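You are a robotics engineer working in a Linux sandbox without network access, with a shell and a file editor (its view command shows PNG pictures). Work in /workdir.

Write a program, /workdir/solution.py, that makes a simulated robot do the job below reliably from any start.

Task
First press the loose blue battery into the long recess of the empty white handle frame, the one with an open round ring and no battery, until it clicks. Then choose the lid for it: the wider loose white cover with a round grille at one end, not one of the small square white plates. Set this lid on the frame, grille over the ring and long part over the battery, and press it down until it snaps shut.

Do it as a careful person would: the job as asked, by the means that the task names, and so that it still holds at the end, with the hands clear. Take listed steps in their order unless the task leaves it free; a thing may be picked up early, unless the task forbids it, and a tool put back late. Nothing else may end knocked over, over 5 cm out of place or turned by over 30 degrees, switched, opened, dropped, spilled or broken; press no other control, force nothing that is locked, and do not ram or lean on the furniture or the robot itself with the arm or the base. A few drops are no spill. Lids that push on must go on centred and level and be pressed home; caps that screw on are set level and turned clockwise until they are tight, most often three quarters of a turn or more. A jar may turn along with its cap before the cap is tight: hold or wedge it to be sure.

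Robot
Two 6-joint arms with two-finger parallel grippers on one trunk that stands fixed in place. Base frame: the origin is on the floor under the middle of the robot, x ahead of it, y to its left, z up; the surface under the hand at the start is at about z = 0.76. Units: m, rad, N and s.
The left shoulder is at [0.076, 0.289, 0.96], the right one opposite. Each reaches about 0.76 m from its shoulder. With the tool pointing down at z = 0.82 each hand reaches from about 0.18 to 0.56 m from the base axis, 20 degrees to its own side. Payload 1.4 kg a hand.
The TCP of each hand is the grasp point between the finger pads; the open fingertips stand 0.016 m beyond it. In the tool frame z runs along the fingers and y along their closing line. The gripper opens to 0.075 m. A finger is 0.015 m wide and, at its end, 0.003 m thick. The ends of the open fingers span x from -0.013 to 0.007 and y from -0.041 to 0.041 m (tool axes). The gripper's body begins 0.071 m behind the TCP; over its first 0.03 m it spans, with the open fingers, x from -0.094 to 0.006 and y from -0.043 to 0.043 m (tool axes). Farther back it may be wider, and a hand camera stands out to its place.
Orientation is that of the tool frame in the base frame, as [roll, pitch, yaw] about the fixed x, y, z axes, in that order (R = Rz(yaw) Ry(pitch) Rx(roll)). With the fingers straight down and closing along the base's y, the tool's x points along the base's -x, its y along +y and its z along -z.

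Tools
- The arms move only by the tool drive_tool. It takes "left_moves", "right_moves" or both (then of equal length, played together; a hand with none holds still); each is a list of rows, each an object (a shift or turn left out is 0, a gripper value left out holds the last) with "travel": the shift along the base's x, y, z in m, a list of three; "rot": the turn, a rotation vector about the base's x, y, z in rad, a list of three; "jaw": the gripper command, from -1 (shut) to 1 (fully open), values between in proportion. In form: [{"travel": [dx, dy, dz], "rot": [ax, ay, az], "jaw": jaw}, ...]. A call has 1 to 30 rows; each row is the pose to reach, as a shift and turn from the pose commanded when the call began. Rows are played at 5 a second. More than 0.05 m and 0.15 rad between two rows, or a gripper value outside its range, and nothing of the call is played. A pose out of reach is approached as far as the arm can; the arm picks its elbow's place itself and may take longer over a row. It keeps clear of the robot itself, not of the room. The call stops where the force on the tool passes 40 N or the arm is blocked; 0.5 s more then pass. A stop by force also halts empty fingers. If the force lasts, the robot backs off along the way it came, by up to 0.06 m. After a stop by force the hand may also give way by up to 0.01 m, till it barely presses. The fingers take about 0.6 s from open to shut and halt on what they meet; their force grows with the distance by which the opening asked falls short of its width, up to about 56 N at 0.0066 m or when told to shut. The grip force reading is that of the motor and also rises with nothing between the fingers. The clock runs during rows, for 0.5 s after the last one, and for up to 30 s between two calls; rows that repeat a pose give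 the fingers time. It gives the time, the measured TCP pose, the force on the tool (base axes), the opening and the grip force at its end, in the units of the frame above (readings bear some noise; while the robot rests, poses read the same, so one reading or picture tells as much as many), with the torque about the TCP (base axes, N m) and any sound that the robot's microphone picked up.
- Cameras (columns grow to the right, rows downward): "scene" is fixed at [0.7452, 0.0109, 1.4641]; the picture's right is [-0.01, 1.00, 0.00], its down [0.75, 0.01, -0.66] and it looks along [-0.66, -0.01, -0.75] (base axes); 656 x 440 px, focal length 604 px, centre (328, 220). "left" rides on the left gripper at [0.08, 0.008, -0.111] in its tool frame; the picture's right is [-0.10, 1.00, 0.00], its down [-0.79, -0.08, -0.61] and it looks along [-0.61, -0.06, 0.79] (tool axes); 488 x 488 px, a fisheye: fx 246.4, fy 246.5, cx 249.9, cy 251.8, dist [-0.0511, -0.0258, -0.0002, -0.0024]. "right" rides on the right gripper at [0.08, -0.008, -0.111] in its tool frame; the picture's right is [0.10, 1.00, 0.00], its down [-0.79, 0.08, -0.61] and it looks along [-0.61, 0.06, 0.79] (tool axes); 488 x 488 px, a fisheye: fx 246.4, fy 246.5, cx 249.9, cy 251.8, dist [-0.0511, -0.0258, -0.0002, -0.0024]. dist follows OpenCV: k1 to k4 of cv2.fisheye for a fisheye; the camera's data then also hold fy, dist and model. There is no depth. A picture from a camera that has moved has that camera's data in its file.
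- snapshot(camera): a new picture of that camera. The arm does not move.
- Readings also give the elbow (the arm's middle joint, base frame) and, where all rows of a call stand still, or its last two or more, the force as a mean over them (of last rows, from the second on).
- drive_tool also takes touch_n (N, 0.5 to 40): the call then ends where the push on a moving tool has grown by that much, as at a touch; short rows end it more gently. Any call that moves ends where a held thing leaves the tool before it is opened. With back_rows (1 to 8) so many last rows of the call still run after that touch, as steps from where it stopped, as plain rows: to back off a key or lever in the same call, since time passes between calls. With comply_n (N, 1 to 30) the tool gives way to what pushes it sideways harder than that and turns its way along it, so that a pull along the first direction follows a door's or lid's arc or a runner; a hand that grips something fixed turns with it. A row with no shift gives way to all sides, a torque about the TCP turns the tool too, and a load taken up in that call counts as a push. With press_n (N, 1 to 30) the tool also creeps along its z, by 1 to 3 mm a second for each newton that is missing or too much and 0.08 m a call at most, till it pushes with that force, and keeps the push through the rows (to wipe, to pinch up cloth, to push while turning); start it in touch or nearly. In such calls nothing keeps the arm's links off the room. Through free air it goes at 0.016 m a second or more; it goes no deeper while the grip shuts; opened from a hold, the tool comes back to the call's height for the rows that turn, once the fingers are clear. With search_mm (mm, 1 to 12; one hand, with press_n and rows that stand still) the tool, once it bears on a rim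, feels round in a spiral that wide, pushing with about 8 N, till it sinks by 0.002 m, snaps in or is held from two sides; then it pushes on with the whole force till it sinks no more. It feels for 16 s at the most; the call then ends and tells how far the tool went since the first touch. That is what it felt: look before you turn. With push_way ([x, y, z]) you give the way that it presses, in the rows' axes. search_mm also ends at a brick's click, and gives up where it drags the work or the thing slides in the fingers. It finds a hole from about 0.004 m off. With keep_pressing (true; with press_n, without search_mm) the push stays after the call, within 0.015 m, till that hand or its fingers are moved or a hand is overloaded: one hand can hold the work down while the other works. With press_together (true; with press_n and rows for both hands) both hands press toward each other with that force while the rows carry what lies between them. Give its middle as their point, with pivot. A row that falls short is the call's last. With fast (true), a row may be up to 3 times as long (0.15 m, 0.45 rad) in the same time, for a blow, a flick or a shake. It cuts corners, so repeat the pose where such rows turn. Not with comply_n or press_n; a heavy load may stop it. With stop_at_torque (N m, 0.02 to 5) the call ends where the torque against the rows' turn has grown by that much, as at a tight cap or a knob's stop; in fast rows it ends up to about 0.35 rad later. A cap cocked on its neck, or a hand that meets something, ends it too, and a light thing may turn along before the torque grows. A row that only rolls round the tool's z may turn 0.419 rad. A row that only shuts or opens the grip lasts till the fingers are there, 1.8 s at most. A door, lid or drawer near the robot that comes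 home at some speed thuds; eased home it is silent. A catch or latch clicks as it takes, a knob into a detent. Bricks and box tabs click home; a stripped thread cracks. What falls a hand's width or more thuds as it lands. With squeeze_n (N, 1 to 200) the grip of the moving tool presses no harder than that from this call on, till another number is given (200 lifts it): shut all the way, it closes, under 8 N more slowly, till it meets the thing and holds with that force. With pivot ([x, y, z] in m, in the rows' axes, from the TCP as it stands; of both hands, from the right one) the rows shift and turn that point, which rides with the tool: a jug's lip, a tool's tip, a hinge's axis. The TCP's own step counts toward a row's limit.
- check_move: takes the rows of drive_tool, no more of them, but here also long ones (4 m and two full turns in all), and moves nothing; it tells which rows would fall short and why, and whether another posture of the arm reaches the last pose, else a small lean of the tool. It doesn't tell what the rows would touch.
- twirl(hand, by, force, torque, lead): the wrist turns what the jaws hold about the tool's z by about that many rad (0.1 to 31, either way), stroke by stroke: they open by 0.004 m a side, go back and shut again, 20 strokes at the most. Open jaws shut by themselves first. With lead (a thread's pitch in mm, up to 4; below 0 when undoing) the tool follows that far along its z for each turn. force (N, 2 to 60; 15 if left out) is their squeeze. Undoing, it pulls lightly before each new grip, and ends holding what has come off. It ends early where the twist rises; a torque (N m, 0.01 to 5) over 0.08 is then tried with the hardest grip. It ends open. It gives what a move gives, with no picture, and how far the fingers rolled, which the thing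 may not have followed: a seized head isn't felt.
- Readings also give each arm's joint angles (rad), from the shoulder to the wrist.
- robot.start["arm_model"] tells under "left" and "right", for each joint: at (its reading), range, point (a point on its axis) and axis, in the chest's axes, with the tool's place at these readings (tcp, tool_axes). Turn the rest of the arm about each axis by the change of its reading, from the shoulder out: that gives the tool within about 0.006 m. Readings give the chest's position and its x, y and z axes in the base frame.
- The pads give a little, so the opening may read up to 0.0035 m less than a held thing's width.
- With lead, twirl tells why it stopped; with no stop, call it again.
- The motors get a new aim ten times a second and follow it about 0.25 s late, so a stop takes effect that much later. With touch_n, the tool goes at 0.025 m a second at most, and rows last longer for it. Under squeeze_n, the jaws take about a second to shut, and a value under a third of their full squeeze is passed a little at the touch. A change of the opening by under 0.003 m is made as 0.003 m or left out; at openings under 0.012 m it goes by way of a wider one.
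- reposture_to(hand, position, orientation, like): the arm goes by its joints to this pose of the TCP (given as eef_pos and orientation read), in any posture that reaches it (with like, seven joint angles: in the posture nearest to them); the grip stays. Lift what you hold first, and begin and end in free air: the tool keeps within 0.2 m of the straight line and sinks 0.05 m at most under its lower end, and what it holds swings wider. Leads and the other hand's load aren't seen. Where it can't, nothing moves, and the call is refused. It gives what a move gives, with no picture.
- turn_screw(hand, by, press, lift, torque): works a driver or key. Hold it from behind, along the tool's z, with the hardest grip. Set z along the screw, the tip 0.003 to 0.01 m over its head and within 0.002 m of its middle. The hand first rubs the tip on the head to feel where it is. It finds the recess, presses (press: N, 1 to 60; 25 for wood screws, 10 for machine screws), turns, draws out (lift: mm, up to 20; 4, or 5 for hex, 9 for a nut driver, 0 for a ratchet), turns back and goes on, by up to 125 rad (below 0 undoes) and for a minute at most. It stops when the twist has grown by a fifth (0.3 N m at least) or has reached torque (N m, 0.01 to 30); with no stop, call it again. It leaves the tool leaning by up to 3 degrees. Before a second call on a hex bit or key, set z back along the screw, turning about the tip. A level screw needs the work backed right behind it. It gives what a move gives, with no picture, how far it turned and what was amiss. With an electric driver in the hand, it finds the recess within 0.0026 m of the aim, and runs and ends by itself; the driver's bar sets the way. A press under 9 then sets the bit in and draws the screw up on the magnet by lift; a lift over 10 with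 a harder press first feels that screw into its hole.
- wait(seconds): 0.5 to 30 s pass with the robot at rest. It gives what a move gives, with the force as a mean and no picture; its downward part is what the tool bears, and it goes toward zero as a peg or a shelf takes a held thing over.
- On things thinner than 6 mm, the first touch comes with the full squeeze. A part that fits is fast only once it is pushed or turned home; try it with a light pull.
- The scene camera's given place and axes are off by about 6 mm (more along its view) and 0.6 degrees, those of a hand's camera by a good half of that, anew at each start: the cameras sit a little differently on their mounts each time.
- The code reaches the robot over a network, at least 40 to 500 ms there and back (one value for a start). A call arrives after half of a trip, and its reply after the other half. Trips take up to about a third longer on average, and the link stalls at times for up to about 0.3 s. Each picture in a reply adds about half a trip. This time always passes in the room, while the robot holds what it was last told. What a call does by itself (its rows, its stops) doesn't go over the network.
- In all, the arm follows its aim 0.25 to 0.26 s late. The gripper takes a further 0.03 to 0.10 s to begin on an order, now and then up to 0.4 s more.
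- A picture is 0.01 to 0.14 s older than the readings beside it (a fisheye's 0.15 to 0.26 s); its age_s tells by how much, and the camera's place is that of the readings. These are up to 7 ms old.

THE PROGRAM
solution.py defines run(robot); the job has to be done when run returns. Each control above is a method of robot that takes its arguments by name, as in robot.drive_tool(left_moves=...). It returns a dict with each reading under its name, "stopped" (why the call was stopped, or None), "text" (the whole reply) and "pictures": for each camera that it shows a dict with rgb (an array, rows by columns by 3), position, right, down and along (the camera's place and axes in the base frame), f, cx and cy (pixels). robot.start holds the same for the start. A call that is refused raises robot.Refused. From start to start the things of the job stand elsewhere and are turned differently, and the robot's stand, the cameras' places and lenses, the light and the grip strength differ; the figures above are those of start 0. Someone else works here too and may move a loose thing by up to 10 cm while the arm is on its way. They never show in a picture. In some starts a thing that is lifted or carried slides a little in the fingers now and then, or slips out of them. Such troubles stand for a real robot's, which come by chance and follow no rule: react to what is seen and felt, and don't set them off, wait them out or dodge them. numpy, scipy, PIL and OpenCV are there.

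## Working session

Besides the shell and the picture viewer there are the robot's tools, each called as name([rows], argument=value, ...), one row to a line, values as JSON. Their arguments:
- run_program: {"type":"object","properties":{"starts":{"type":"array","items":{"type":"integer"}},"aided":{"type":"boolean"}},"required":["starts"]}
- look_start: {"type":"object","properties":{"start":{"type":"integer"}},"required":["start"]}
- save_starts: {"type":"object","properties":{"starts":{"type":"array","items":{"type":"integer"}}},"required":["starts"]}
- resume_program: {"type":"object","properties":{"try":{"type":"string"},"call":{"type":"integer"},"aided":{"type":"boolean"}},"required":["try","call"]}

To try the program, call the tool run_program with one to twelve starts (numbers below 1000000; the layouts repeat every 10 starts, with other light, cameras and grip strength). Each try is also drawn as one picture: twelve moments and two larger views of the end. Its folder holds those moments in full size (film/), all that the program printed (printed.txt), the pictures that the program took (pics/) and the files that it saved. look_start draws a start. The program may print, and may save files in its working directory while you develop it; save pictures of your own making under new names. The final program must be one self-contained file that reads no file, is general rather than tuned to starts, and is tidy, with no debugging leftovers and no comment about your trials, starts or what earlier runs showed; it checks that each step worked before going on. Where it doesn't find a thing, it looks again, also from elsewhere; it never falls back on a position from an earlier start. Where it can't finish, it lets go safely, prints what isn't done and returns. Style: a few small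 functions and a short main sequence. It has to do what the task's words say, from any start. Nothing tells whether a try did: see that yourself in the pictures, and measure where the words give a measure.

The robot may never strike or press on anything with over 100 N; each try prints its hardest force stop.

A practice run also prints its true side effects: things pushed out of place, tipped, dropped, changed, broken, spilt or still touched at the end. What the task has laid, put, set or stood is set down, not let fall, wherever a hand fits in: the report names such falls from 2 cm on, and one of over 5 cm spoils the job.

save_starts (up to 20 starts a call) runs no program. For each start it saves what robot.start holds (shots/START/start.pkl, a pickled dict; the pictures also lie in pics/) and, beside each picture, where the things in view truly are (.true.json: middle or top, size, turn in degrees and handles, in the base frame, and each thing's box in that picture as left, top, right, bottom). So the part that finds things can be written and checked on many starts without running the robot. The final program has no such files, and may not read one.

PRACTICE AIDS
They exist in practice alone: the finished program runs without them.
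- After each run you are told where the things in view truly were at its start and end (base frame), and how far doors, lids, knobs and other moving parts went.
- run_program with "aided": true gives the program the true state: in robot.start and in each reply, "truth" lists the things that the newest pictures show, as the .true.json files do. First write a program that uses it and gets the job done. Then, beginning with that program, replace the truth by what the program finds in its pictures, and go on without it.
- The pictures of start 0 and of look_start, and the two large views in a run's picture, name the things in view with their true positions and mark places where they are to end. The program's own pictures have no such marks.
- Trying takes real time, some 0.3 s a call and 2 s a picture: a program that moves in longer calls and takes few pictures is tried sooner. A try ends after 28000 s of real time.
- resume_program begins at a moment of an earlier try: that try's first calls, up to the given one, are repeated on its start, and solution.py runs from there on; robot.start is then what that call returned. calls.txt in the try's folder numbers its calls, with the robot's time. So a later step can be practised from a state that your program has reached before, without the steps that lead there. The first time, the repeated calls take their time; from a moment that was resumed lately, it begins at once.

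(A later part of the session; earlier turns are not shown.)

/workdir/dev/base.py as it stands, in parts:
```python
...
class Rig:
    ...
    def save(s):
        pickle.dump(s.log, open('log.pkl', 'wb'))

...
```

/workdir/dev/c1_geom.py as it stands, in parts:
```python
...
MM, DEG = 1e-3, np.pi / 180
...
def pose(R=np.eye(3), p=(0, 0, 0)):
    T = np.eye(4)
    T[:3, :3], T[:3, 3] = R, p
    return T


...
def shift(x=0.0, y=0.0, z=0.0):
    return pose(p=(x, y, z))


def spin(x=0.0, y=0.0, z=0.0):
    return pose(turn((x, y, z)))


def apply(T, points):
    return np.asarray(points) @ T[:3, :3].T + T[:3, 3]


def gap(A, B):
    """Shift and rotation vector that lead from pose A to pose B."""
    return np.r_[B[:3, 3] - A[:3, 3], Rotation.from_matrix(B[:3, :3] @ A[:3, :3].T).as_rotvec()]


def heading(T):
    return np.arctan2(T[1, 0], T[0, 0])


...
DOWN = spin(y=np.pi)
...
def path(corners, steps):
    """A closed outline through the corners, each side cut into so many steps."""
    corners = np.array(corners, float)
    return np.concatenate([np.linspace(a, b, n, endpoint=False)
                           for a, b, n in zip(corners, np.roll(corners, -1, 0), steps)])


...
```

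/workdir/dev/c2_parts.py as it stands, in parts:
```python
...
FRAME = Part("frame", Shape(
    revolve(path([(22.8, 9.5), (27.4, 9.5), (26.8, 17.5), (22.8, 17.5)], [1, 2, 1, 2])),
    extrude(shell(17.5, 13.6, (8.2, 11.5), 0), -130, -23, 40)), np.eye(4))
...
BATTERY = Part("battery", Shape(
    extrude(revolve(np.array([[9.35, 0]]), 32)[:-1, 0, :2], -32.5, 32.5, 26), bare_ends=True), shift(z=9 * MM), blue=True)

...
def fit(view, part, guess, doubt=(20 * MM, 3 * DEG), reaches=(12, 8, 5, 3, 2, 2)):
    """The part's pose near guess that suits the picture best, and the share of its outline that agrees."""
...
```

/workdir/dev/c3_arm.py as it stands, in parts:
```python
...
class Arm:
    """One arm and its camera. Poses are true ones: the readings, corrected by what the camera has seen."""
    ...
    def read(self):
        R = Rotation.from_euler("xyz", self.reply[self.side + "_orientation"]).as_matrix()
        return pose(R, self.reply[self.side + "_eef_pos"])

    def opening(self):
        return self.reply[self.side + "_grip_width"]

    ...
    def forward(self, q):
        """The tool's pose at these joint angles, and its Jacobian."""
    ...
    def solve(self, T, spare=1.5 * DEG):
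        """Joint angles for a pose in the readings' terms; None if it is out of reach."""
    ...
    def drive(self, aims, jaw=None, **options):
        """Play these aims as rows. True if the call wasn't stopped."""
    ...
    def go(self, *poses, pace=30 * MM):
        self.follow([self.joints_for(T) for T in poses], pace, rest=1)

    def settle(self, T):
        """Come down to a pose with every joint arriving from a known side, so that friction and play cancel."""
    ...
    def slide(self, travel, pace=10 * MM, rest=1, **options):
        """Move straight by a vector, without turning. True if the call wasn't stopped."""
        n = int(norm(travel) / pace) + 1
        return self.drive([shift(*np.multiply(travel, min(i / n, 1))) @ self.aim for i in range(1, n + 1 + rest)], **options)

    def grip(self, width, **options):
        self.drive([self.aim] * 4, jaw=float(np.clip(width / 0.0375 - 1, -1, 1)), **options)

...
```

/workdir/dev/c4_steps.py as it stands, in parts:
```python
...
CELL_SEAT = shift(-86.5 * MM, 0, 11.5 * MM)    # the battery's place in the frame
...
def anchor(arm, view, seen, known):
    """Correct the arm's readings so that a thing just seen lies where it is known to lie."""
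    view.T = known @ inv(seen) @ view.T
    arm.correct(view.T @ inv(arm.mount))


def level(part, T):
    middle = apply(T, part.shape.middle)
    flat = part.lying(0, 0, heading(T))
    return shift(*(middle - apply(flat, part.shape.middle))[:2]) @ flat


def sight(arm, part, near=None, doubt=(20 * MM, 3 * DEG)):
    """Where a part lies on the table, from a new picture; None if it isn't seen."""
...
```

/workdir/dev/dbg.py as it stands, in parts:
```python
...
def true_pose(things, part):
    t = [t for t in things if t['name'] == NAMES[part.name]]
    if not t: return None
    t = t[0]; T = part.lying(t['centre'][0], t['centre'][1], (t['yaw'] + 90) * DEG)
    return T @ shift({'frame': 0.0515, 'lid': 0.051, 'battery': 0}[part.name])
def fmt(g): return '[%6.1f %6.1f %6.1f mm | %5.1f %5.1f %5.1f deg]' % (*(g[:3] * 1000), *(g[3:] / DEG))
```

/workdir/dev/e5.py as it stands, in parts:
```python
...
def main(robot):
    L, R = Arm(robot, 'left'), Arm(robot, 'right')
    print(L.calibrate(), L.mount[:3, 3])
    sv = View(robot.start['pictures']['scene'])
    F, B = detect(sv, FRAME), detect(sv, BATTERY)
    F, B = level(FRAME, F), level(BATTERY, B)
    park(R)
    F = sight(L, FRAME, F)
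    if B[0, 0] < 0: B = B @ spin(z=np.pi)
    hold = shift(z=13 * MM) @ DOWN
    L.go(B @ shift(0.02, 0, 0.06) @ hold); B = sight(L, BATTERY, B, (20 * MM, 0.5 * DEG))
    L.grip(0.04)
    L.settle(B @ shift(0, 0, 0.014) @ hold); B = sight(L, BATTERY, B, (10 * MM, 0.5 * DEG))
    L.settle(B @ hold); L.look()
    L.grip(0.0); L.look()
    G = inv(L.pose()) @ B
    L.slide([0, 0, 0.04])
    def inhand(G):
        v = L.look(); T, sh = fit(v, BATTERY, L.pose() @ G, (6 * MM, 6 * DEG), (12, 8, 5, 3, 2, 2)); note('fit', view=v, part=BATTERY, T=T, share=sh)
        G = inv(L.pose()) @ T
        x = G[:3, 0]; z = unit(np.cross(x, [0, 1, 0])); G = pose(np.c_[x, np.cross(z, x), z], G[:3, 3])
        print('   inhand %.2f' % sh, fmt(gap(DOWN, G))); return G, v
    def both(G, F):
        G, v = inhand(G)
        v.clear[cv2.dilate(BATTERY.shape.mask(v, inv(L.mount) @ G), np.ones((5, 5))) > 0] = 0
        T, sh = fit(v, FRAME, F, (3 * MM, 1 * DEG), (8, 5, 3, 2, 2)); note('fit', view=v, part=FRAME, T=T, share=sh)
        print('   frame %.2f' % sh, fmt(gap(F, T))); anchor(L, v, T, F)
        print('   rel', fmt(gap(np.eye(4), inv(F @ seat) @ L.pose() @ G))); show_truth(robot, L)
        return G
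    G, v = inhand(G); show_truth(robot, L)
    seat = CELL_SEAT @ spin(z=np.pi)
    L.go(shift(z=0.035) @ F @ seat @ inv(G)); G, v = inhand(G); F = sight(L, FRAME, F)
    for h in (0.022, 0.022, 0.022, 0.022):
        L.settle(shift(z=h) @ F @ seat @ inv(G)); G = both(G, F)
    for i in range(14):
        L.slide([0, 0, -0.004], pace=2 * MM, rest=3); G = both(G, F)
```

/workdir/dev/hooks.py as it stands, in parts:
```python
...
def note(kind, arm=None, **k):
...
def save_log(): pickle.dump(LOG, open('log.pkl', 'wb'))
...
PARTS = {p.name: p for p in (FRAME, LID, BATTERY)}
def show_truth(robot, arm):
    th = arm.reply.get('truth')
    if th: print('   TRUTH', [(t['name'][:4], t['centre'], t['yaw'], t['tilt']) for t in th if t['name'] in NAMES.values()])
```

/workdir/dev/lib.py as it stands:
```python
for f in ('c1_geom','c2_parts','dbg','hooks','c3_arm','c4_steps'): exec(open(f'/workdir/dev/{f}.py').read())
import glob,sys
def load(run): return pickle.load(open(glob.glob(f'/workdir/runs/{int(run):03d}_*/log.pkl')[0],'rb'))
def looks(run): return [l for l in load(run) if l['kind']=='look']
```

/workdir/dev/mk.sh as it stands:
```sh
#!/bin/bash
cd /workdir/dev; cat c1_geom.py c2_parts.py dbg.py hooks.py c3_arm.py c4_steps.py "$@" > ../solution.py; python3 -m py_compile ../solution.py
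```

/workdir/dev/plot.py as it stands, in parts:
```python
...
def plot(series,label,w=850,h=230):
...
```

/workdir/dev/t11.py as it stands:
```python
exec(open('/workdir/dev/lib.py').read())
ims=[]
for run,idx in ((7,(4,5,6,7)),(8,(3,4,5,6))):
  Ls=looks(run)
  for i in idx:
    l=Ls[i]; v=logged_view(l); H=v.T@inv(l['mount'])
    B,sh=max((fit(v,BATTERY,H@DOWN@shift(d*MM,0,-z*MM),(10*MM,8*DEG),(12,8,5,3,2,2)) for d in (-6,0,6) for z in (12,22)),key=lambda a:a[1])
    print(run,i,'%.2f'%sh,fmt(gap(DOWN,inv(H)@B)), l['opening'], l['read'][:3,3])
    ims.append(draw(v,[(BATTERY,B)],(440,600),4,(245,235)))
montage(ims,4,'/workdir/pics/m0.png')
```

```bash
cd /workdir; sed -i 's/np.array(\[\[9.35, 0\]\]), 32)\[:-1, 0, :2\], -32.5, 32.5/np.array([[9.2, 0]]), 32)[:-1, 0, :2], -33.5, 33.5/' dev/c2_parts.py; grep -n "33.5" dev/c2_parts.py; python3 - <<'E'
s=open('/workdir/dev/e5.py').read()
a=s.index('    for h in (0.022')
s=s[:a]+'''    ax = F[:3, 0]
    for sg in (1, -1):
        tilt = spin(y=-sg * 9 * DEG)
        for h in (0.026, 0.026, 0.0115):
            L.settle(F @ shift(sg * 0.004, 0, h) @ CELL_SEAT @ tilt @ spin(z=np.pi) @ inv(G)); G, F = both(G, F)
        for i in range(4):
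            L.slide(-sg * ax * 0.004, pace=2 * MM, rest=3); G, F = both(G, F)
        L.slide([0, 0, 0.03]); G, F = both(G, F)
'''
s=s.replace("print('   frame %.2f' % sh, fmt(gap(F, T))); anchor(L, v, T, F)","anchor(L, v, T, F)")
s=s.replace("print('   rel', fmt(gap(np.eye(4), inv(F @ seat) @ L.pose() @ G))); show_truth(robot, L)\n        return G","rel = inv(F) @ L.pose() @ G @ spin(z=np.pi); print('   rel', fmt(gap(np.eye(4), rel)), 'ends', (apply(rel, [[-0.0325, 0, -0.009], [0.0325, 0, -0.009]])[:, ::2] * 1000).round(1).ravel()); show_truth(robot, L)\n        return G, F")
s=s.replace("print('   inhand %.2f' % sh, fmt(gap(DOWN, G))); return G, v","return G, v")
open('/workdir/dev/e6.py','w').write(s)
s=open('/workdir/dev/hooks.py').read()
a=s.index('def show_truth')
s=s[:a]+'''def show_truth(robot, arm):
    th = arm.reply.get('truth')
    if not th: return
    F = true_pose(th, FRAME)
    if F is None: return
    print('   TRUTH frame', F[:2, 3].round(4), round(heading(F) / DEG), [(t['name'][:4], (apply(inv(F), t['centre']) * 1000).round(1).tolist(), round((t['yaw'] + 90 - heading(F) / DEG + 90) % 180 - 90), t['tilt'], t['foot_top_z']) for t in th if t['name'] in ('battery cell', 'rear shell') and norm(t['centre'] - F[:3, 3]) < 0.13])
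'''
open('/workdir/dev/hooks.py','w').write(s)
E
dev/mk.sh e6.py
```

```text
35:    extrude(revolve(np.array([[9.2, 0]]), 32)[:-1, 0, :2], -33.5, 33.5, 26), bare_ends=True), shift(z=9 * MM), blue=True)
```

run_program(starts=[4], aided=true)

```text
start 4: the program ran to its end; ended at 57 s after 49 calls; force stops 0; side effects: none; picture: runs/009_start4/film.png
truly, at the start (base frame, m): handle frame middle [0.255, 0.049, 0.771], turned 83.0 degrees; rear shell middle [0.387, -0.2, 0.779], turned 90.0 degrees; battery cell middle [0.335, 0.17, 0.769], turned 90.0 degrees; screw tray middle [0.619, 0.028, 0.773], turned 94.0 degrees; screw tray middle [0.638, 0.115, 0.773], turned 96.0 degrees
truly, at the end (base frame, m): handle frame middle [0.255, 0.049, 0.771], turned 83.0 degrees; battery cell middle [0.329, 0.173, 0.769], turned 90.0 degrees; rear shell middle [0.387, -0.2, 0.779], turned 90.0 degrees; screw tray middle [0.619, 0.028, 0.773], turned 94.0 degrees; fan rotor middle [0.588, -0.422, 0.793], turned to 0.0 degrees (shut 0.0, open 360.0); screw tray middle [0.638, 0.115, 0.773], turned 96.0 degrees; motor housing middle [0.588, -0.422, 0.773], turned -135.0 degrees; driver bit middle [0.623, 0.315, 0.778], turned to 0.0 degrees (shut 0.0, open 360.0)
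truly, parts that move: fan rotor turns from 0 (shut) to 360 (open) degrees: 0 at the start, 0 to 0 on the way, 0 at the end; vane wheel turns from 0 (shut) to 360 (open) degrees: 0 at the start, 0 to 0 on the way, 0 at the end; fan button slides from 0 (shut) to 1 (open) mm: -0 at the start, -0 to -0 on the way, -0 at the end; driver bit turns from 0 (shut) to 360 (open) degrees: 0 at the start, 0 to 0 on the way, 0 at the end; driver lever turns from 0 (shut) to 7 (open) degrees: -0 at the start, -0 to -0 on the way, -0 at the end
[0.2039 0.0553] 173 []
  t  36.3 l n6 p[298.8  38.5 793.6] off[   0.8   -4.1    4.9 mm |  -1.0  -0.4   0.2 deg] F[-4.1, 2.7, -0.1] w0.0000  
   rel [ -94.3    2.1   21.4 mm |  -0.0  -9.8  -0.2 deg] ends [-124.8    7.1  -60.7   18.1]
   TRUTH frame [0.2039 0.0553] 173 []
  t  38.1 l n5 p[296.6  40.9 814.4] off[  -1.2   -1.7   -4.2 mm |  -0.1   0.6   0.2 deg] F[-3.1, 1.1, -1.4] w0.0000  
   rel [ -91.4    0.3   42.0 mm |  -0.8 -10.8  -0.1 deg] ends [-121.6   27.   -57.7   39.2]
   TRUTH frame [0.2039 0.0553] 173 []
  t  41.5 l n13 p[291.2  40.2 809. ] off[   2.9   -3.4    5.4 mm |  -0.9  -0.3   0.0 deg] F[-0.4, 0.8, 1.4] w0.0000  
   rel [ -89.3   -3.0   35.6 mm |  -0.3   9.3   0.2 deg] ends [-122.8   32.   -58.6   21.5]
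   TRUTH frame [0.2039 0.0553] 173 []
  t  44.5 l n11 p[292.   42.  810.6] off[   3.6   -1.6    7.0 mm |  -0.9  -0.3  -0.3 deg] F[0.0, -0.6, 2.2] w0.0000  
   rel [ -91.3   -0.6   38.5 mm |  -0.1   9.1  -0.1 deg] ends [-124.9   34.7  -60.7   24.5]
   TRUTH frame [0.2039 0.0553] 173 []
  t  47.3 l n10 p[290.4  41.2 795.2] off[   2.2   -2.6    6.1 mm |  -0.9  -0.4  -0.2 deg] F[-0.1, 0.0, 1.7] w0.0000  
   rel [ -90.6   -0.3   23.0 mm |  -0.0   9.0   0.0 deg] ends [-124.2   19.2  -60.     9. ]
   TRUTH frame [0.2039 0.0553] 173 []
  t  49.2 l n6 p[286.3  42.6 792.7] off[   1.9   -1.9    3.6 mm |  -0.6  -0.0  -0.1 deg] F[0.8, 0.0, 0.3] w0.0000  
   rel [ -85.5   -0.4   20.2 mm |  -0.3   8.6   0.0 deg] ends [-119.    16.1  -54.7    6.4]
   TRUTH frame [0.2039 0.0553] 173 []
  t  51.2 l n6 p[281.4  44.4 790. ] off[   1.0    0.0    1.0 mm |  -0.2   0.4  -0.2 deg] F[2.4, -1.7, -1.0] w0.0000  
   rel [ -80.3   -2.4   17.1 mm |  -0.4   8.1   0.1 deg] ends [-113.7   12.8  -49.3    3.6]
   TRUTH frame [0.2039 0.0553] 173 []
  t  53.2 l n6 p[277.   44.9 787.3] off[   0.7   -0.1   -1.2 mm |   0.0   0.6  -0.1 deg] F[3.1, -2.3, -1.2] w0.0000  
   rel [ -75.9   -2.4   14.7 mm |  -0.5   8.1  -0.0 deg] ends [-109.3   10.4  -45.     1.2]
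   TRUTH frame [0.2039 0.0553] 173 []
  t  55.2 l n6 p[273.4  45.3 787.3] off[   1.0   -0.2   -1.0 mm |   0.0   0.7  -0.1 deg] F[2.4, -2.1, -1.6] w0.0000  
   rel [ -72.2   -2.2   15.0 mm |  -0.8   7.8  -0.1 deg] ends [-105.6   10.5  -41.2    1.7]
   TRUTH frame [0.2039 0.0553] 173 []
  t  57.0 l n5 p[270.7  46.1 814.3] off[  -1.6    0.7   -4.1 mm |   0.0   0.7  -0.2 deg] F[0.1, 0.6, -1.0] w0.0000  
   rel [ -69.0   -2.1   41.0 mm |  -0.9   7.7  -0.1 deg] ends [-102.4   36.4  -38.    27.8]
   TRUTH frame [0.2039 0.0553] 173 []
```

```bash
cd /workdir; cut -c1-140 runs/009_start4/printed.txt | sed 's/ w0.*//' | tail -52
```

```text
  t  17.5 l n6 p[329.1 173.7 812.4] off[  -0.7    1.0   -3.3 mm |  -0.5   0.4  -0.1 deg] F[0.8, 0.0, -3.1]
   TRUTH frame [0.2039 0.0553] 173 []
  t  19.5 l n6 p[297.8  41.8 821.2] off[   0.8    0.1    2.3 mm |  -0.1  -0.1  -0.1 deg] F[-1.9, 3.3, 0.1]
   sight frame 0.90 [  -0.1   -0.2    3.6 mm |  -1.2   0.4   0.0 deg] moved[  -8.0    0.1    0.0 mm |   0.0   0.0  -0.1 deg]
  t  22.6 l n11 p[285.7  43.4 809.4] off[   1.7   -0.4    6.2 mm |  -0.8  -0.3   0.0 deg] F[0.3, 0.2, 1.4]
   rel [ -82.8   -0.3   37.6 mm |  -0.3  -9.2   0.3 deg] ends [-113.5   23.5  -49.3   34. ]
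   TRUTH frame [0.2039 0.0553] 173 []
  t  25.6 l n11 p[287.9  40.5 808.1] off[   3.9   -3.4    4.9 mm |  -0.7  -0.5  -0.1 deg] F[0.8, -0.7, 0.9]
   rel [ -83.4    1.1   36.0 mm |  -0.2  -8.9   0.0 deg] ends [-114.1   22.   -49.9   32.1]
   TRUTH frame [0.2039 0.0553] 173 []
  t  28.4 l n10 p[285.7  43.2 795.4] off[   1.9   -0.8    6.6 mm |  -1.0  -0.1  -0.3 deg] F[-0.3, 0.9, 1.7]
   rel [ -81.7   -1.1   23.3 mm |  -0.1  -9.4  -0.1 deg] ends [-112.3    9.1  -48.2   19.8]
   TRUTH frame [0.2039 0.0553] 173 []
  t  30.4 l n6 p[286.7  43.8 793.1] off[  -0.5   -1.0    3.9 mm |  -0.7  -0.2   0.0 deg] F[-3.7, 1.8, 0.3]
   rel [ -81.1   -1.9   21.1 mm |  -0.4  -9.6  -0.1 deg] ends [-111.6    6.8  -47.5   17.7]
   TRUTH frame [0.2039 0.0553] 173 []
  t  32.4 l n6 p[290.4  41.1 793.2] off[   0.1   -3.2    3.9 mm |  -1.0  -0.4   0.1 deg] F[-3.6, 3.1, 1.6]
   rel [ -85.6    1.1   20.7 mm |  -0.0  -9.3  -0.2 deg] ends [-116.2    6.5  -52.1   17.1]
   TRUTH frame [0.2039 0.0553] 173 []
  t  34.4 l n6 p[293.8  39.6 793. ] off[  -0.1   -3.6    4.1 mm |  -1.0  -0.5   0.2 deg] F[-3.2, 2.4, 0.1]
   rel [ -89.7    1.7   20.7 mm |   0.0  -9.5  -0.1 deg] ends [-120.3    6.5  -56.1   17.2]
   TRUTH frame [0.2039 0.0553] 173 []
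  t  36.3 l n6 p[298.8  38.5 793.6] off[   0.8   -4.1    4.9 mm |  -1.0  -0.4   0.2 deg] F[-4.1, 2.7, -0.1]
   rel [ -94.3    2.1   21.4 mm |  -0.0  -9.8  -0.2 deg] ends [-124.8    7.1  -60.7   18.1]
   TRUTH frame [0.2039 0.0553] 173 []
  t  38.1 l n5 p[296.6  40.9 814.4] off[  -1.2   -1.7   -4.2 mm |  -0.1   0.6   0.2 deg] F[-3.1, 1.1, -1.4]
   rel [ -91.4    0.3   42.0 mm |  -0.8 -10.8  -0.1 deg] ends [-121.6   27.   -57.7   39.2]
   TRUTH frame [0.2039 0.0553] 173 []
  t  41.5 l n13 p[291.2  40.2 809. ] off[   2.9   -3.4    5.4 mm |  -0.9  -0.3   0.0 deg] F[-0.4, 0.8, 1.4]
   rel [ -89.3   -3.0   35.6 mm |  -0.3   9.3   0.2 deg] ends [-122.8   32.   -58.6   21.5]
   TRUTH frame [0.2039 0.0553] 173 []
  t  44.5 l n11 p[292.   42.  810.6] off[   3.6   -1.6    7.0 mm |  -0.9  -0.3  -0.3 deg] F[0.0, -0.6, 2.2]
   rel [ -91.3   -0.6   38.5 mm |  -0.1   9.1  -0.1 deg] ends [-124.9   34.7  -60.7   24.5]
   TRUTH frame [0.2039 0.0553] 173 []
  t  47.3 l n10 p[290.4  41.2 795.2] off[   2.2   -2.6    6.1 mm |  -0.9  -0.4  -0.2 deg] F[-0.1, 0.0, 1.7]
   rel [ -90.6   -0.3   23.0 mm |  -0.0   9.0   0.0 deg] ends [-124.2   19.2  -60.     9. ]
   TRUTH frame [0.2039 0.0553] 173 []
  t  49.2 l n6 p[286.3  42.6 792.7] off[   1.9   -1.9    3.6 mm |  -0.6  -0.0  -0.1 deg] F[0.8, 0.0, 0.3]
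   rel [ -85.5   -0.4   20.2 mm |  -0.3   8.6   0.0 deg] ends [-119.    16.1  -54.7    6.4]
   TRUTH frame [0.2039 0.0553] 173 []
  t  51.2 l n6 p[281.4  44.4 790. ] off[   1.0    0.0    1.0 mm |  -0.2   0.4  -0.2 deg] F[2.4, -1.7, -1.0]
   rel [ -80.3   -2.4   17.1 mm |  -0.4   8.1   0.1 deg] ends [-113.7   12.8  -49.3    3.6]
   TRUTH frame [0.2039 0.0553] 173 []
  t  53.2 l n6 p[277.   44.9 787.3] off[   0.7   -0.1   -1.2 mm |   0.0   0.6  -0.1 deg] F[3.1, -2.3, -1.2]
   rel [ -75.9   -2.4   14.7 mm |  -0.5   8.1  -0.0 deg] ends [-109.3   10.4  -45.     1.2]
   TRUTH frame [0.2039 0.0553] 173 []
  t  55.2 l n6 p[273.4  45.3 787.3] off[   1.0   -0.2   -1.0 mm |   0.0   0.7  -0.1 deg] F[2.4, -2.1, -1.6]
   rel [ -72.2   -2.2   15.0 mm |  -0.8   7.8  -0.1 deg] ends [-105.6   10.5  -41.2    1.7]
   TRUTH frame [0.2039 0.0553] 173 []
  t  57.0 l n5 p[270.7  46.1 814.3] off[  -1.6    0.7   -4.1 mm |   0.0   0.7  -0.2 deg] F[0.1, 0.6, -1.0]
   rel [ -69.0   -2.1   41.0 mm |  -0.9   7.7  -0.1 deg] ends [-102.4   36.4  -38.    27.8]
   TRUTH frame [0.2039 0.0553] 173 []
```

```bash
cd /workdir; cut -c1-250 runs/009_start4/printed.txt | head -12; sed -i 's/((7,(4,5,6,7)),(8,(3,4,5,6)))/((9,(3,4,5,6)),)/' dev/t11.py; python3 dev/t11.py; python3 - <<'E'
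exec(open('/workdir/dev/lib.py').read())
for r in (7,8,9):
  for l in load(r)[:20]:
    if l['kind']=='drive' and l['side']=='left' and 0<=l['reply']['left_grip_width']<0.03: print(r,l['reply']['clock'],l['reply']['left_grip_width'],l['reply']['left_finger_force'])
E
```

```text
True [ 0.08139766  0.00922415 -0.1116126 ]
  t   3.5 r n9 p[ 270.4 -360.2  949.3] off[   0.4   -0.2   -0.7 mm |  -0.2   0.4  -0.4 deg] F[2.2, 0.2, 0.9] w0.0751  
   sight frame 0.95 [  -0.0    0.2    3.0 mm |   1.5   0.1  -0.0 deg] moved[  10.9    0.4    0.0 mm |   0.0   0.0   1.2 deg]
  t   5.9 l n8 p[344.6 167.2 845.6] off[   2.0   -2.2    3.6 mm |  -0.6  -0.7   0.2 deg] F[0.5, -0.3, 2.7] w0.0751  
   sight battery 0.99 [   0.0    0.0  -11.8 mm |  -0.0   0.0  -0.0 deg] moved[  14.6    2.3    0.0 mm |   0.0   0.0   0.7 deg]
  t   7.7 l n4 p[343.6 167.6 854.8] off[   1.1   -1.8    0.9 mm |  -0.4  -0.2   0.2 deg] F[-0.7, 1.7, 0.5] w0.0400  
  t  11.3 l n15 p[336.2 171.7 795.4] off[   2.9   -1.3    5.0 mm |  -0.5  -0.3  -0.1 deg] F[-0.5, 1.1, 3.4] w0.0400  
   sight battery 0.99 [   0.0    0.0    2.0 mm |  -0.0  -0.1  -0.0 deg] moved[  -2.5   -0.5    0.0 mm |   0.0   0.0   0.4 deg]
  t  14.1 l n10 p[334.  171.3 781.2] off[   3.4   -1.4    4.7 mm |  -0.7  -0.5  -0.0 deg] F[1.0, 0.5, 2.3] w0.0400  
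  t  15.8 l n4 p[333.8 171.1 780.8] off[   3.9   -1.6    5.1 mm |  -0.9  -0.6  -0.1 deg] F[2.6, 0.2, 2.3] w0.0170  
  t  17.5 l n6 p[329.1 173.7 812.4] off[  -0.7    1.0   -3.3 mm |  -0.5   0.4  -0.1 deg] F[0.8, 0.0, -3.1] w0.0000  ['stopped in row 6 (left hand): the held thing left the tool; the commanded pose is now the measured one']
   TRUTH frame [0.2039 0.0553] 173 []
9 3 0.99 [   1.2   -0.6   24.8 mm |   0.1  -0.8  -0.7 deg] 0.04 [0.3388 0.1656 0.7881]
9 4 0.98 [  -0.3   -0.5   12.3 mm |  -0.1  -0.6  -0.0 deg] 0.04 [0.3365 0.1652 0.776 ]
9 5 1.00 [  -0.5   -0.2   11.6 mm |  -0.2  -0.8  -0.3 deg] 0.017 [0.3363 0.165  0.7756]
9 6 0.95 [   2.4    1.5   32.6 mm |   9.5  -3.4  -0.3 deg] 0.0 [0.3317 0.1676 0.8072]
7 17.9 0.017 49.7
7 19.9 0.017 49.7
7 21.8 0.017 50.2
7 24.9 0.017 50.2
8 15.6 0.017 50.2
8 17.5 0.0166 50.2
8 19.5 0.0166 49.1
8 22.4 0.0163 50.0
8 25.5 0.0163 50.5
9 15.8 0.017 50.0
9 17.5 0.0 39.0
9 19.5 0.0 38.7
9 22.6 0.0 37.7
9 25.6 0.0 39.0
```

View /workdir/pics/m0.png

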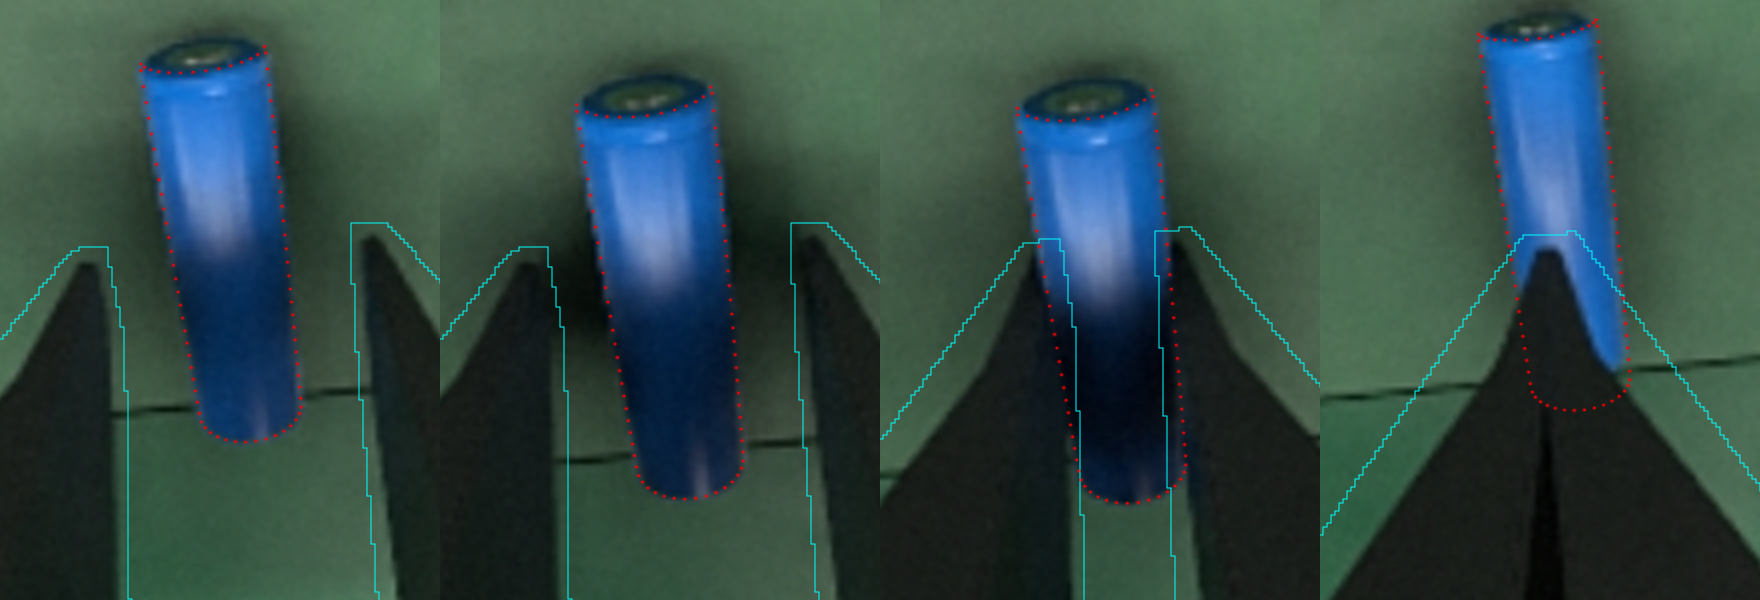

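```bash
cd /workdir; cat > dev/e7.py <<'E'


def run(robot):
    try: main(robot)
    finally: save_log()

def main(robot):
    L = Arm(robot, 'left')
    L.go(shift(0.30, 0.06, 0.85) @ DOWN)
    q0 = L.solve(L.aim); out = []
    seq = np.r_[np.arange(1, 16), np.arange(14, -16, -1), np.arange(-14, 11)] * 0.12 * DEG
    for d in seq:
        q = q0 + d * np.array([0.5, 1.3, 0.8, 0.7, 0.7, 0.7])
        L.drive([L.forward(q)[0]] * 1)
        out.append(np.r_[q - q0, L.solve(L.read()) - q0])
    for i in range(4):
        L.reply = robot.wait(seconds=1.0); out.append(np.r_[q - q0, L.solve(L.read()) - q0])
    np.save('ramp.npy', np.array(out))
E
dev/mk.sh e7.py; cat dev/plot.py | head -30
```

```text
import numpy as np, cv2
def plot(series,label,w=850,h=230):
    im=np.full((h,w,3),255,np.uint8); lo=min(np.nanmin(s) for s in series); hi=max(np.nanmax(s) for s in series)+1e-9
    Y=lambda y:int(h-10-(y-lo)/(hi-lo)*(h-20))
    st=10**np.floor(np.log10((hi-lo)/2.5)); st*=1 if (hi-lo)/st<10 else 2
    for g in np.arange(np.ceil(lo/st)*st,hi,st):
        im[Y(g),40:]=220; cv2.putText(im,'%g'%round(g,3),(0,Y(g)+4),0,0.4,(0,0,0))
    for s,c in zip(series,[(200,0,0),(0,140,255),(0,150,0),(0,0,200)]):
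        pts=[(int(45+i*(w-50)/len(s)),Y(y)) for i,y in enumerate(s)]
        cv2.polylines(im,[np.array(pts)],False,c,1,cv2.LINE_AA)
        for p in pts: cv2.circle(im,p,2,c,-1)
    cv2.putText(im,label,(w-90,20),0,0.6,(0,0,0)); im[-1]=0
    return im
```

run_program(starts=[4,13], aided=true)

```text
start 4: the program ran to its end; ended at 65 s after 75 calls; force stops 0; side effects: none; picture: runs/010_start4/film.png
truly, at the start (base frame, m): handle frame middle [0.255, 0.049, 0.771], turned 83.0 degrees; rear shell middle [0.387, -0.2, 0.779], turned 90.0 degrees; battery cell middle [0.335, 0.17, 0.769], turned 90.0 degrees; screw tray middle [0.619, 0.028, 0.773], turned 94.0 degrees; screw tray middle [0.638, 0.115, 0.773], turned 96.0 degrees
truly, at the end (base frame, m): handle frame middle [0.255, 0.049, 0.771], turned 83.0 degrees; battery cell middle [0.335, 0.17, 0.769], turned 90.0 degrees; rear shell middle [0.387, -0.2, 0.779], turned 90.0 degrees; screw tray middle [0.619, 0.028, 0.773], turned 94.0 degrees; screw tray middle [0.638, 0.115, 0.773], turned 96.0 degrees; vane wheel middle [0.438, 0.47, 0.783], turned to 0.0 degrees (shut 0.0, open 360.0)
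truly, parts that move: vane wheel turns from 0 (shut) to 360 (open) degrees: 0 at the start, 0 to 0 on the way, 0 at the end
.0   0.0 deg] F[1.1, -2.4, 0.3] w0.0751  
  t  42.7 l n1 p[309.6  53.8 863.2] off[  -0.6    0.2    0.9 mm |  -0.0   0.2  -0.1 deg] F[-2.2, 2.3, -0.9] w0.0751  
  t  43.5 l n1 p[310.1  53.4 862.7] off[   0.9   -0.8    1.7 mm |  -0.4  -0.1  -0.1 deg] F[2.5, 0.0, 1.9] w0.0751  
  t  44.3 l n1 p[309.8  53.6 862.4] off[   1.6   -1.3    2.6 mm |  -0.6  -0.4  -0.2 deg] F[0.1, -0.3, 1.7] w0.0751  
  t  45.1 l n1 p[308.5  54.7 860.9] off[   1.3   -0.8    2.4 mm |  -0.4  -0.6  -0.3 deg] F[-1.3, 2.1, 1.0] w0.0751  
  t  45.9 l n1 p[307.9  55.2 859.7] off[   1.7   -0.9    2.4 mm |  -0.7  -0.5  -0.3 deg] F[1.0, -0.8, 1.3] w0.0751  
  t  46.7 l n1 p[307.2  56.4 858.9] off[   2.1   -0.3    2.9 mm |  -0.7  -0.6  -0.2 deg] F[1.5, -0.3, 0.8] w0.0751  
  t  47.5 l n1 p[304.7  57.5 856.8] off[   0.6    0.1    2.0 mm |  -0.4  -0.1   0.1 deg] F[-1.4, 1.7, 0.4] w0.0751  
  t  48.3 l n1 p[304.1  57.8 856.2] off[   1.0   -0.2    2.6 mm |  -0.5  -0.1  -0.0 deg] F[-2.5, 2.7, -0.2] w0.0751  
  t  49.1 l n1 p[303.3  58.5 854.8] off[   1.2   -0.2    2.4 mm |  -0.3  -0.3  -0.0 deg] F[-2.5, 2.5, 0.7] w0.0751  
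  t  49.9 l n1 p[303.2  58.  854.7] off[   2.2   -1.3    3.5 mm |  -0.6  -0.5  -0.2 deg] F[0.0, 0.7, 1.7] w0.0751  
  t  50.7 l n1 p[300.5  60.4 851.2] off[   0.5    0.4    1.2 mm |  -0.2   0.1  -0.2 deg] F[-3.3, 2.2, 0.2] w0.0751  
  t  51.5 l n1 p[300.8  60.  851.1] off[   1.8   -0.7    2.3 mm |  -0.6  -0.2  -0.2 deg] F[-0.2, 0.4, 1.8] w0.0751  
  t  52.3 l n1 p[300.8  61.  850.6] off[   2.9   -0.3    3.0 mm |  -0.5  -0.3   0.2 deg] F[2.7, -1.5, 1.0] w0.0751  
  t  53.1 l n1 p[299.8  61.2 849.8] off[   2.9   -0.8    3.3 mm |  -0.6  -0.4   0.1 deg] F[0.6, -0.6, 1.4] w0.0751  
  t  53.9 l n1 p[298.7  62.3 848.8] off[   2.8   -0.4    3.5 mm |  -0.5  -0.6  -0.0 deg] F[-0.4, 1.0, 2.2] w0.0751  
  t  54.7 l n1 p[297.3  62.8 847.3] off[   2.5   -0.6    3.1 mm |  -0.5  -0.4  -0.0 deg] F[-4.3, 4.4, 0.9] w0.0751  
  t  55.5 l n1 p[296.   63.5 846.2] off[   2.2   -0.6    3.2 mm |  -0.7  -0.4  -0.0 deg] F[-0.7, 2.6, 1.2] w0.0751  
  t  56.4 l n1 p[293.8  65.3 843.9] off[   1.1    0.5    2.0 mm |  -0.2   0.1  -0.1 deg] F[-4.4, 6.2, -0.6] w0.0751  
  t  57.2 l n1 p[293.4  64.8 843.7] off[   1.7   -0.7    2.9 mm |  -0.6  -0.1  -0.2 deg] F[-1.2, 1.2, 0.5] w0.0751  
  t  58.0 l n1 p[292.2  65.  842.9] off[   1.6   -1.2    3.3 mm |  -0.5  -0.3  -0.2 deg] F[-0.5, 1.7, 1.2] w0.0751  
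  t  58.8 l n1 p[291.4  65.8 841.9] off[   1.8   -1.1    3.4 mm |  -0.7  -0.4  -0.3 deg] F[1.4, -0.4, 1.3] w0.0751

start 13: the program ran to its end; ended at 65 s after 75 calls; force stops 0; side effects: none; picture: runs/010_start13/film.png
truly, at the start (base frame, m): handle frame middle [0.369, 0.003, 0.771], turned 90.0 degrees; rear shell middle [0.387, -0.2, 0.779], turned 90.0 degrees; battery cell middle [0.335, 0.17, 0.769], turned 90.0 degrees; screw tray middle [0.619, 0.028, 0.773], turned 94.0 degrees; screw tray middle [0.638, 0.115, 0.773], turned 96.0 degrees; driver bit middle [0.623, 0.315, 0.778], turned to 0.0 degrees (shut 0.0, open 360.0); vane wheel middle [0.438, 0.47, 0.783], turned to 0.0 degrees (shut 0.0, open 360.0); fan rotor middle [0.588, -0.422, 0.793], turned to 0.0 degrees (shut 0.0, open 360.0); motor housing middle [0.588, -0.422, 0.773], turned -135.0 degrees
truly, at the end (base frame, m): handle frame middle [0.369, 0.003, 0.771], turned 90.0 degrees; battery cell middle [0.335, 0.17, 0.769], turned 90.0 degrees; rear shell middle [0.387, -0.2, 0.779], turned 90.0 degrees; screw tray middle [0.619, 0.028, 0.773], turned 94.0 degrees; screw tray middle [0.638, 0.115, 0.773], turned 96.0 degrees; driver bit middle [0.623, 0.315, 0.778], turned to 0.0 degrees (shut 0.0, open 360.0); vane wheel middle [0.438, 0.47, 0.783], turned to 0.0 degrees (shut 0.0, open 360.0); fan rotor middle [0.588, -0.422, 0.793], turned to 0.0 degrees (shut 0.0, open 360.0); motor housing middle [0.588, -0.422, 0.773], turned -135.0 degrees
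truly, parts that move: driver bit turns from 0 (shut) to 360 (open) degrees: 0 at the start, 0 to 0 on the way, 0 at the end; vane wheel turns from 0 (shut) to 360 (open) degrees: 0 at the start, 0 to 0 on the way, 0 at the end; fan rotor turns from 0 (shut) to 360 (open) degrees: 0 at the start, 0 to 0 on the way, 0 at the end
 -0.0   0.0 deg] F[2.4, -1.9, 0.2] w0.0749  
  t  42.5 l n1 p[310.2  53.3 862.7] off[  -0.0   -0.3    0.4 mm |  -0.1   0.1   0.0 deg] F[-3.6, 2.7, -0.3] w0.0749  
  t  43.3 l n1 p[310.2  52.8 862.9] off[   1.0   -1.4    1.9 mm |  -0.5  -0.3  -0.1 deg] F[1.0, -0.4, 1.0] w0.0749  
  t  44.1 l n1 p[309.   52.9 861.8] off[   0.8   -2.0    2.0 mm |  -0.7  -0.5  -0.1 deg] F[1.1, -1.0, 1.5] w0.0749  
  t  44.9 l n1 p[308.   54.7 860.3] off[   0.8   -0.8    1.8 mm |  -0.5  -0.1  -0.2 deg] F[-2.5, 2.2, -0.1] w0.0749  
  t  45.6 l n1 p[307.5  53.8 859.8] off[   1.3   -2.3    2.5 mm |  -0.8  -0.4  -0.3 deg] F[0.4, -0.5, 1.5] w0.0749  
  t  46.4 l n1 p[306.4  55.6 858.9] off[   1.3   -1.1    2.9 mm |  -0.6  -0.3   0.0 deg] F[-0.6, 0.3, -0.6] w0.0749  
  t  47.2 l n1 p[305.2  56.6 857. ] off[   1.1   -0.8    2.2 mm |  -0.8  -0.4   0.1 deg] F[2.5, -1.5, 1.7] w0.0749  
  t  48.0 l n1 p[302.6  58.1 854.8] off[  -0.5    0.1    1.2 mm |  -0.2   0.1  -0.0 deg] F[1.5, 0.7, -0.2] w0.0749  
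  t  48.8 l n1 p[302.9  57.8 854.6] off[   0.8   -0.9    2.2 mm |  -0.6  -0.2  -0.0 deg] F[0.3, 0.6, 0.8] w0.0749  
  t  49.6 l n1 p[302.6  57.7 854.4] off[   1.6   -1.6    3.2 mm |  -0.7  -0.4  -0.2 deg] F[1.2, 0.6, 0.6] w0.0749  
  t  50.4 l n1 p[300.1  59.8 851.6] off[   0.1   -0.2    1.6 mm |  -0.2   0.1  -0.3 deg] F[-2.3, 2.7, 1.6] w0.0749  
  t  51.1 l n1 p[300.5  59.5 851.7] off[   1.5   -1.2    2.9 mm |  -0.6  -0.2  -0.3 deg] F[-0.1, 0.7, 1.1] w0.0749  
  t  51.9 l n1 p[299.5  59.7 850.8] off[   1.6   -1.6    3.2 mm |  -0.8  -0.3  -0.1 deg] F[1.3, 0.2, 1.2] w0.0749  
  t  52.8 l n1 p[299.1  60.1 850.4] off[   2.2   -1.9    3.9 mm |  -0.6  -0.6  -0.2 deg] F[-2.7, 3.1, 1.9] w0.0749  
  t  53.6 l n1 p[298.   60.9 849.8] off[   2.1   -1.8    4.5 mm |  -0.8  -0.7  -0.2 deg] F[-0.7, 1.0, 1.2] w0.0749  
  t  54.4 l n1 p[297.8  61.8 847.6] off[   3.0   -1.6    3.4 mm |  -0.8  -0.5  -0.2 deg] F[0.2, -0.8, 1.2] w0.0749  
  t  55.1 l n1 p[295.3  63.8 844.7] off[   1.5   -0.3    1.7 mm |  -0.3  -0.2  -0.2 deg] F[-0.8, 1.9, 0.8] w0.0749  
  t  55.9 l n1 p[294.9  62.8 844.8] off[   2.2   -2.0    2.9 mm |  -0.5  -0.3   0.0 deg] F[-1.1, 1.6, 0.2] w0.0749  
  t  56.7 l n1 p[294.8  62.6 844.7] off[   3.1   -2.9    3.9 mm |  -0.9  -0.6  -0.1 deg] F[2.9, -1.7, 1.2] w0.0749  
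  t  57.5 l n1 p[293.4  63.5 843.6] off[   2.8   -2.7    4.0 mm |  -1.0  -0.5  -0.1 deg] F[0.4, 0.5, 1.2] w0.0749  
  t  58.3 l n1 p[292.   64.7 842.5] off[   2.4   -2.2    4.0 mm |  -0.6  -0.4  -0.2 deg] F[1.7, 0.0, 1.0] w0.0749
```

```bash
cd /workdir; python3 - <<'E'
import sys; sys.path.insert(0,'dev')
from plot import *
cols=[]
for r in ('010_start4','010_start13'):
    a=np.load(f'runs/{r}/ramp.npy')*180/np.pi
    cols.append(np.vstack([plot([a[:,j],a[:,6+j],a[:,j]-a[:,6+j]],'j%d'%j,w=900,h=210) for j in range(6)]))
cv2.imwrite('pics/m0.png',np.hstack(cols))
E
```

```text
(no output)
```

View /workdir/pics/m0.png

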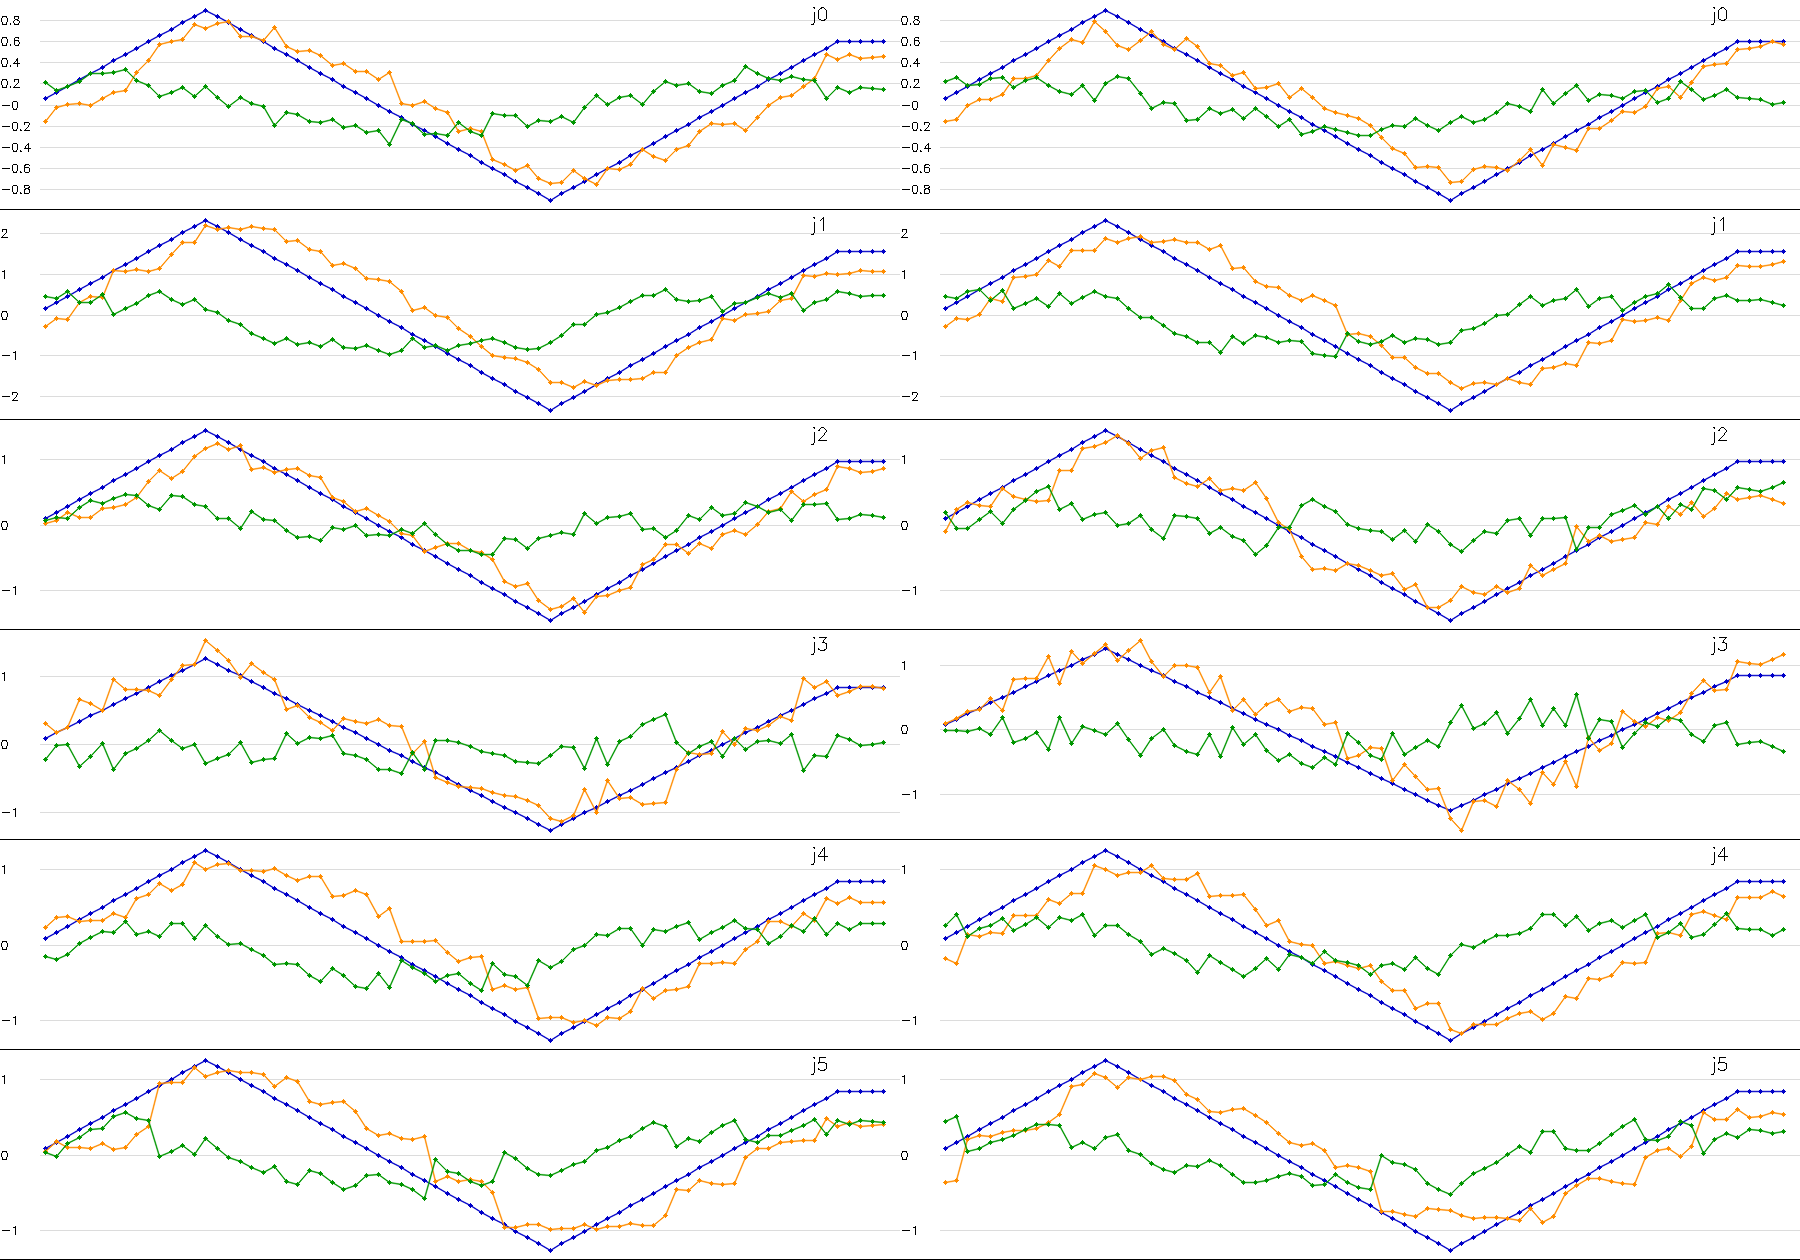

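```bash
cd /workdir; python3 - <<'E'
s=open('/workdir/dev/e6.py').read()
a=s.index('    hold = shift'); b=s.index('    def inhand')
s=s[:a]+'''    hold = shift(z=12 * MM) @ DOWN
    for _ in range(5):
        L.go(B @ shift(0.02, 0, 0.06) @ hold); L.grip(0.04); B = sight(L, BATTERY, B, (20 * MM, 0.5 * DEG))
        L.settle(B @ shift(0, 0, 0.014) @ hold); B = sight(L, BATTERY, B, (10 * MM, 0.5 * DEG))
        L.settle(B @ hold); L.grip(0.0)
        G = inv(L.pose()) @ B
        L.slide([0, 0, 0.04], rest=3)
        if L.opening() > 0.0167: break
        if L.opening() > 0.01: L.slide([0, 0, -0.035]); 
        L.grip(0.04)
'''+s[b:]
s=s.replace("for h in (0.026, 0.026, 0.0115):","for h in (0.026, 0.013):").replace("for i in range(4):","for i in range(3):")
s+='''    tilt = spin(y=-5 * DEG)
    L.settle(F @ shift(0.004, 0, 0.022) @ CELL_SEAT @ tilt @ spin(z=np.pi) @ inv(G)); G, F = both(G, F)
    L.settle(F @ shift(0.004, 0, 0.0125) @ CELL_SEAT @ tilt @ spin(z=np.pi) @ inv(G)); G, F = both(G, F)
    L.slide(-ax * 0.010, pace=3 * MM); G, F = both(G, F)
    for i in range(6):
        L.slide(-ax * 0.002 + [0, 0, -0.005], pace=3 * MM, rest=3); G, F = both(G, F)
'''
s=s.replace('''T, sh = fit(v, FRAME, F, (3 * MM, 1 * DEG), (8, 5, 3, 2, 2)); note('fit', view=v, part=FRAME, T=T, share=sh)
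        anchor(L, v, T, F)''','''T, sh = fit(v, FRAME, F, (5 * MM, 1 * DEG), (12, 8, 5, 3, 2, 2)); note('fit', view=v, part=FRAME, T=T, share=sh)
        F = level(FRAME, T); anchor(L, v, T, F); print('   F', (F[:2, 3] * 1000).round(1), round(heading(F) / DEG, 1), 'G', fmt(gap(DOWN, G)))''')
open('/workdir/dev/e6.py','w').write(s)
E
dev/mk.sh e6.py
```

```text
(no output)
```

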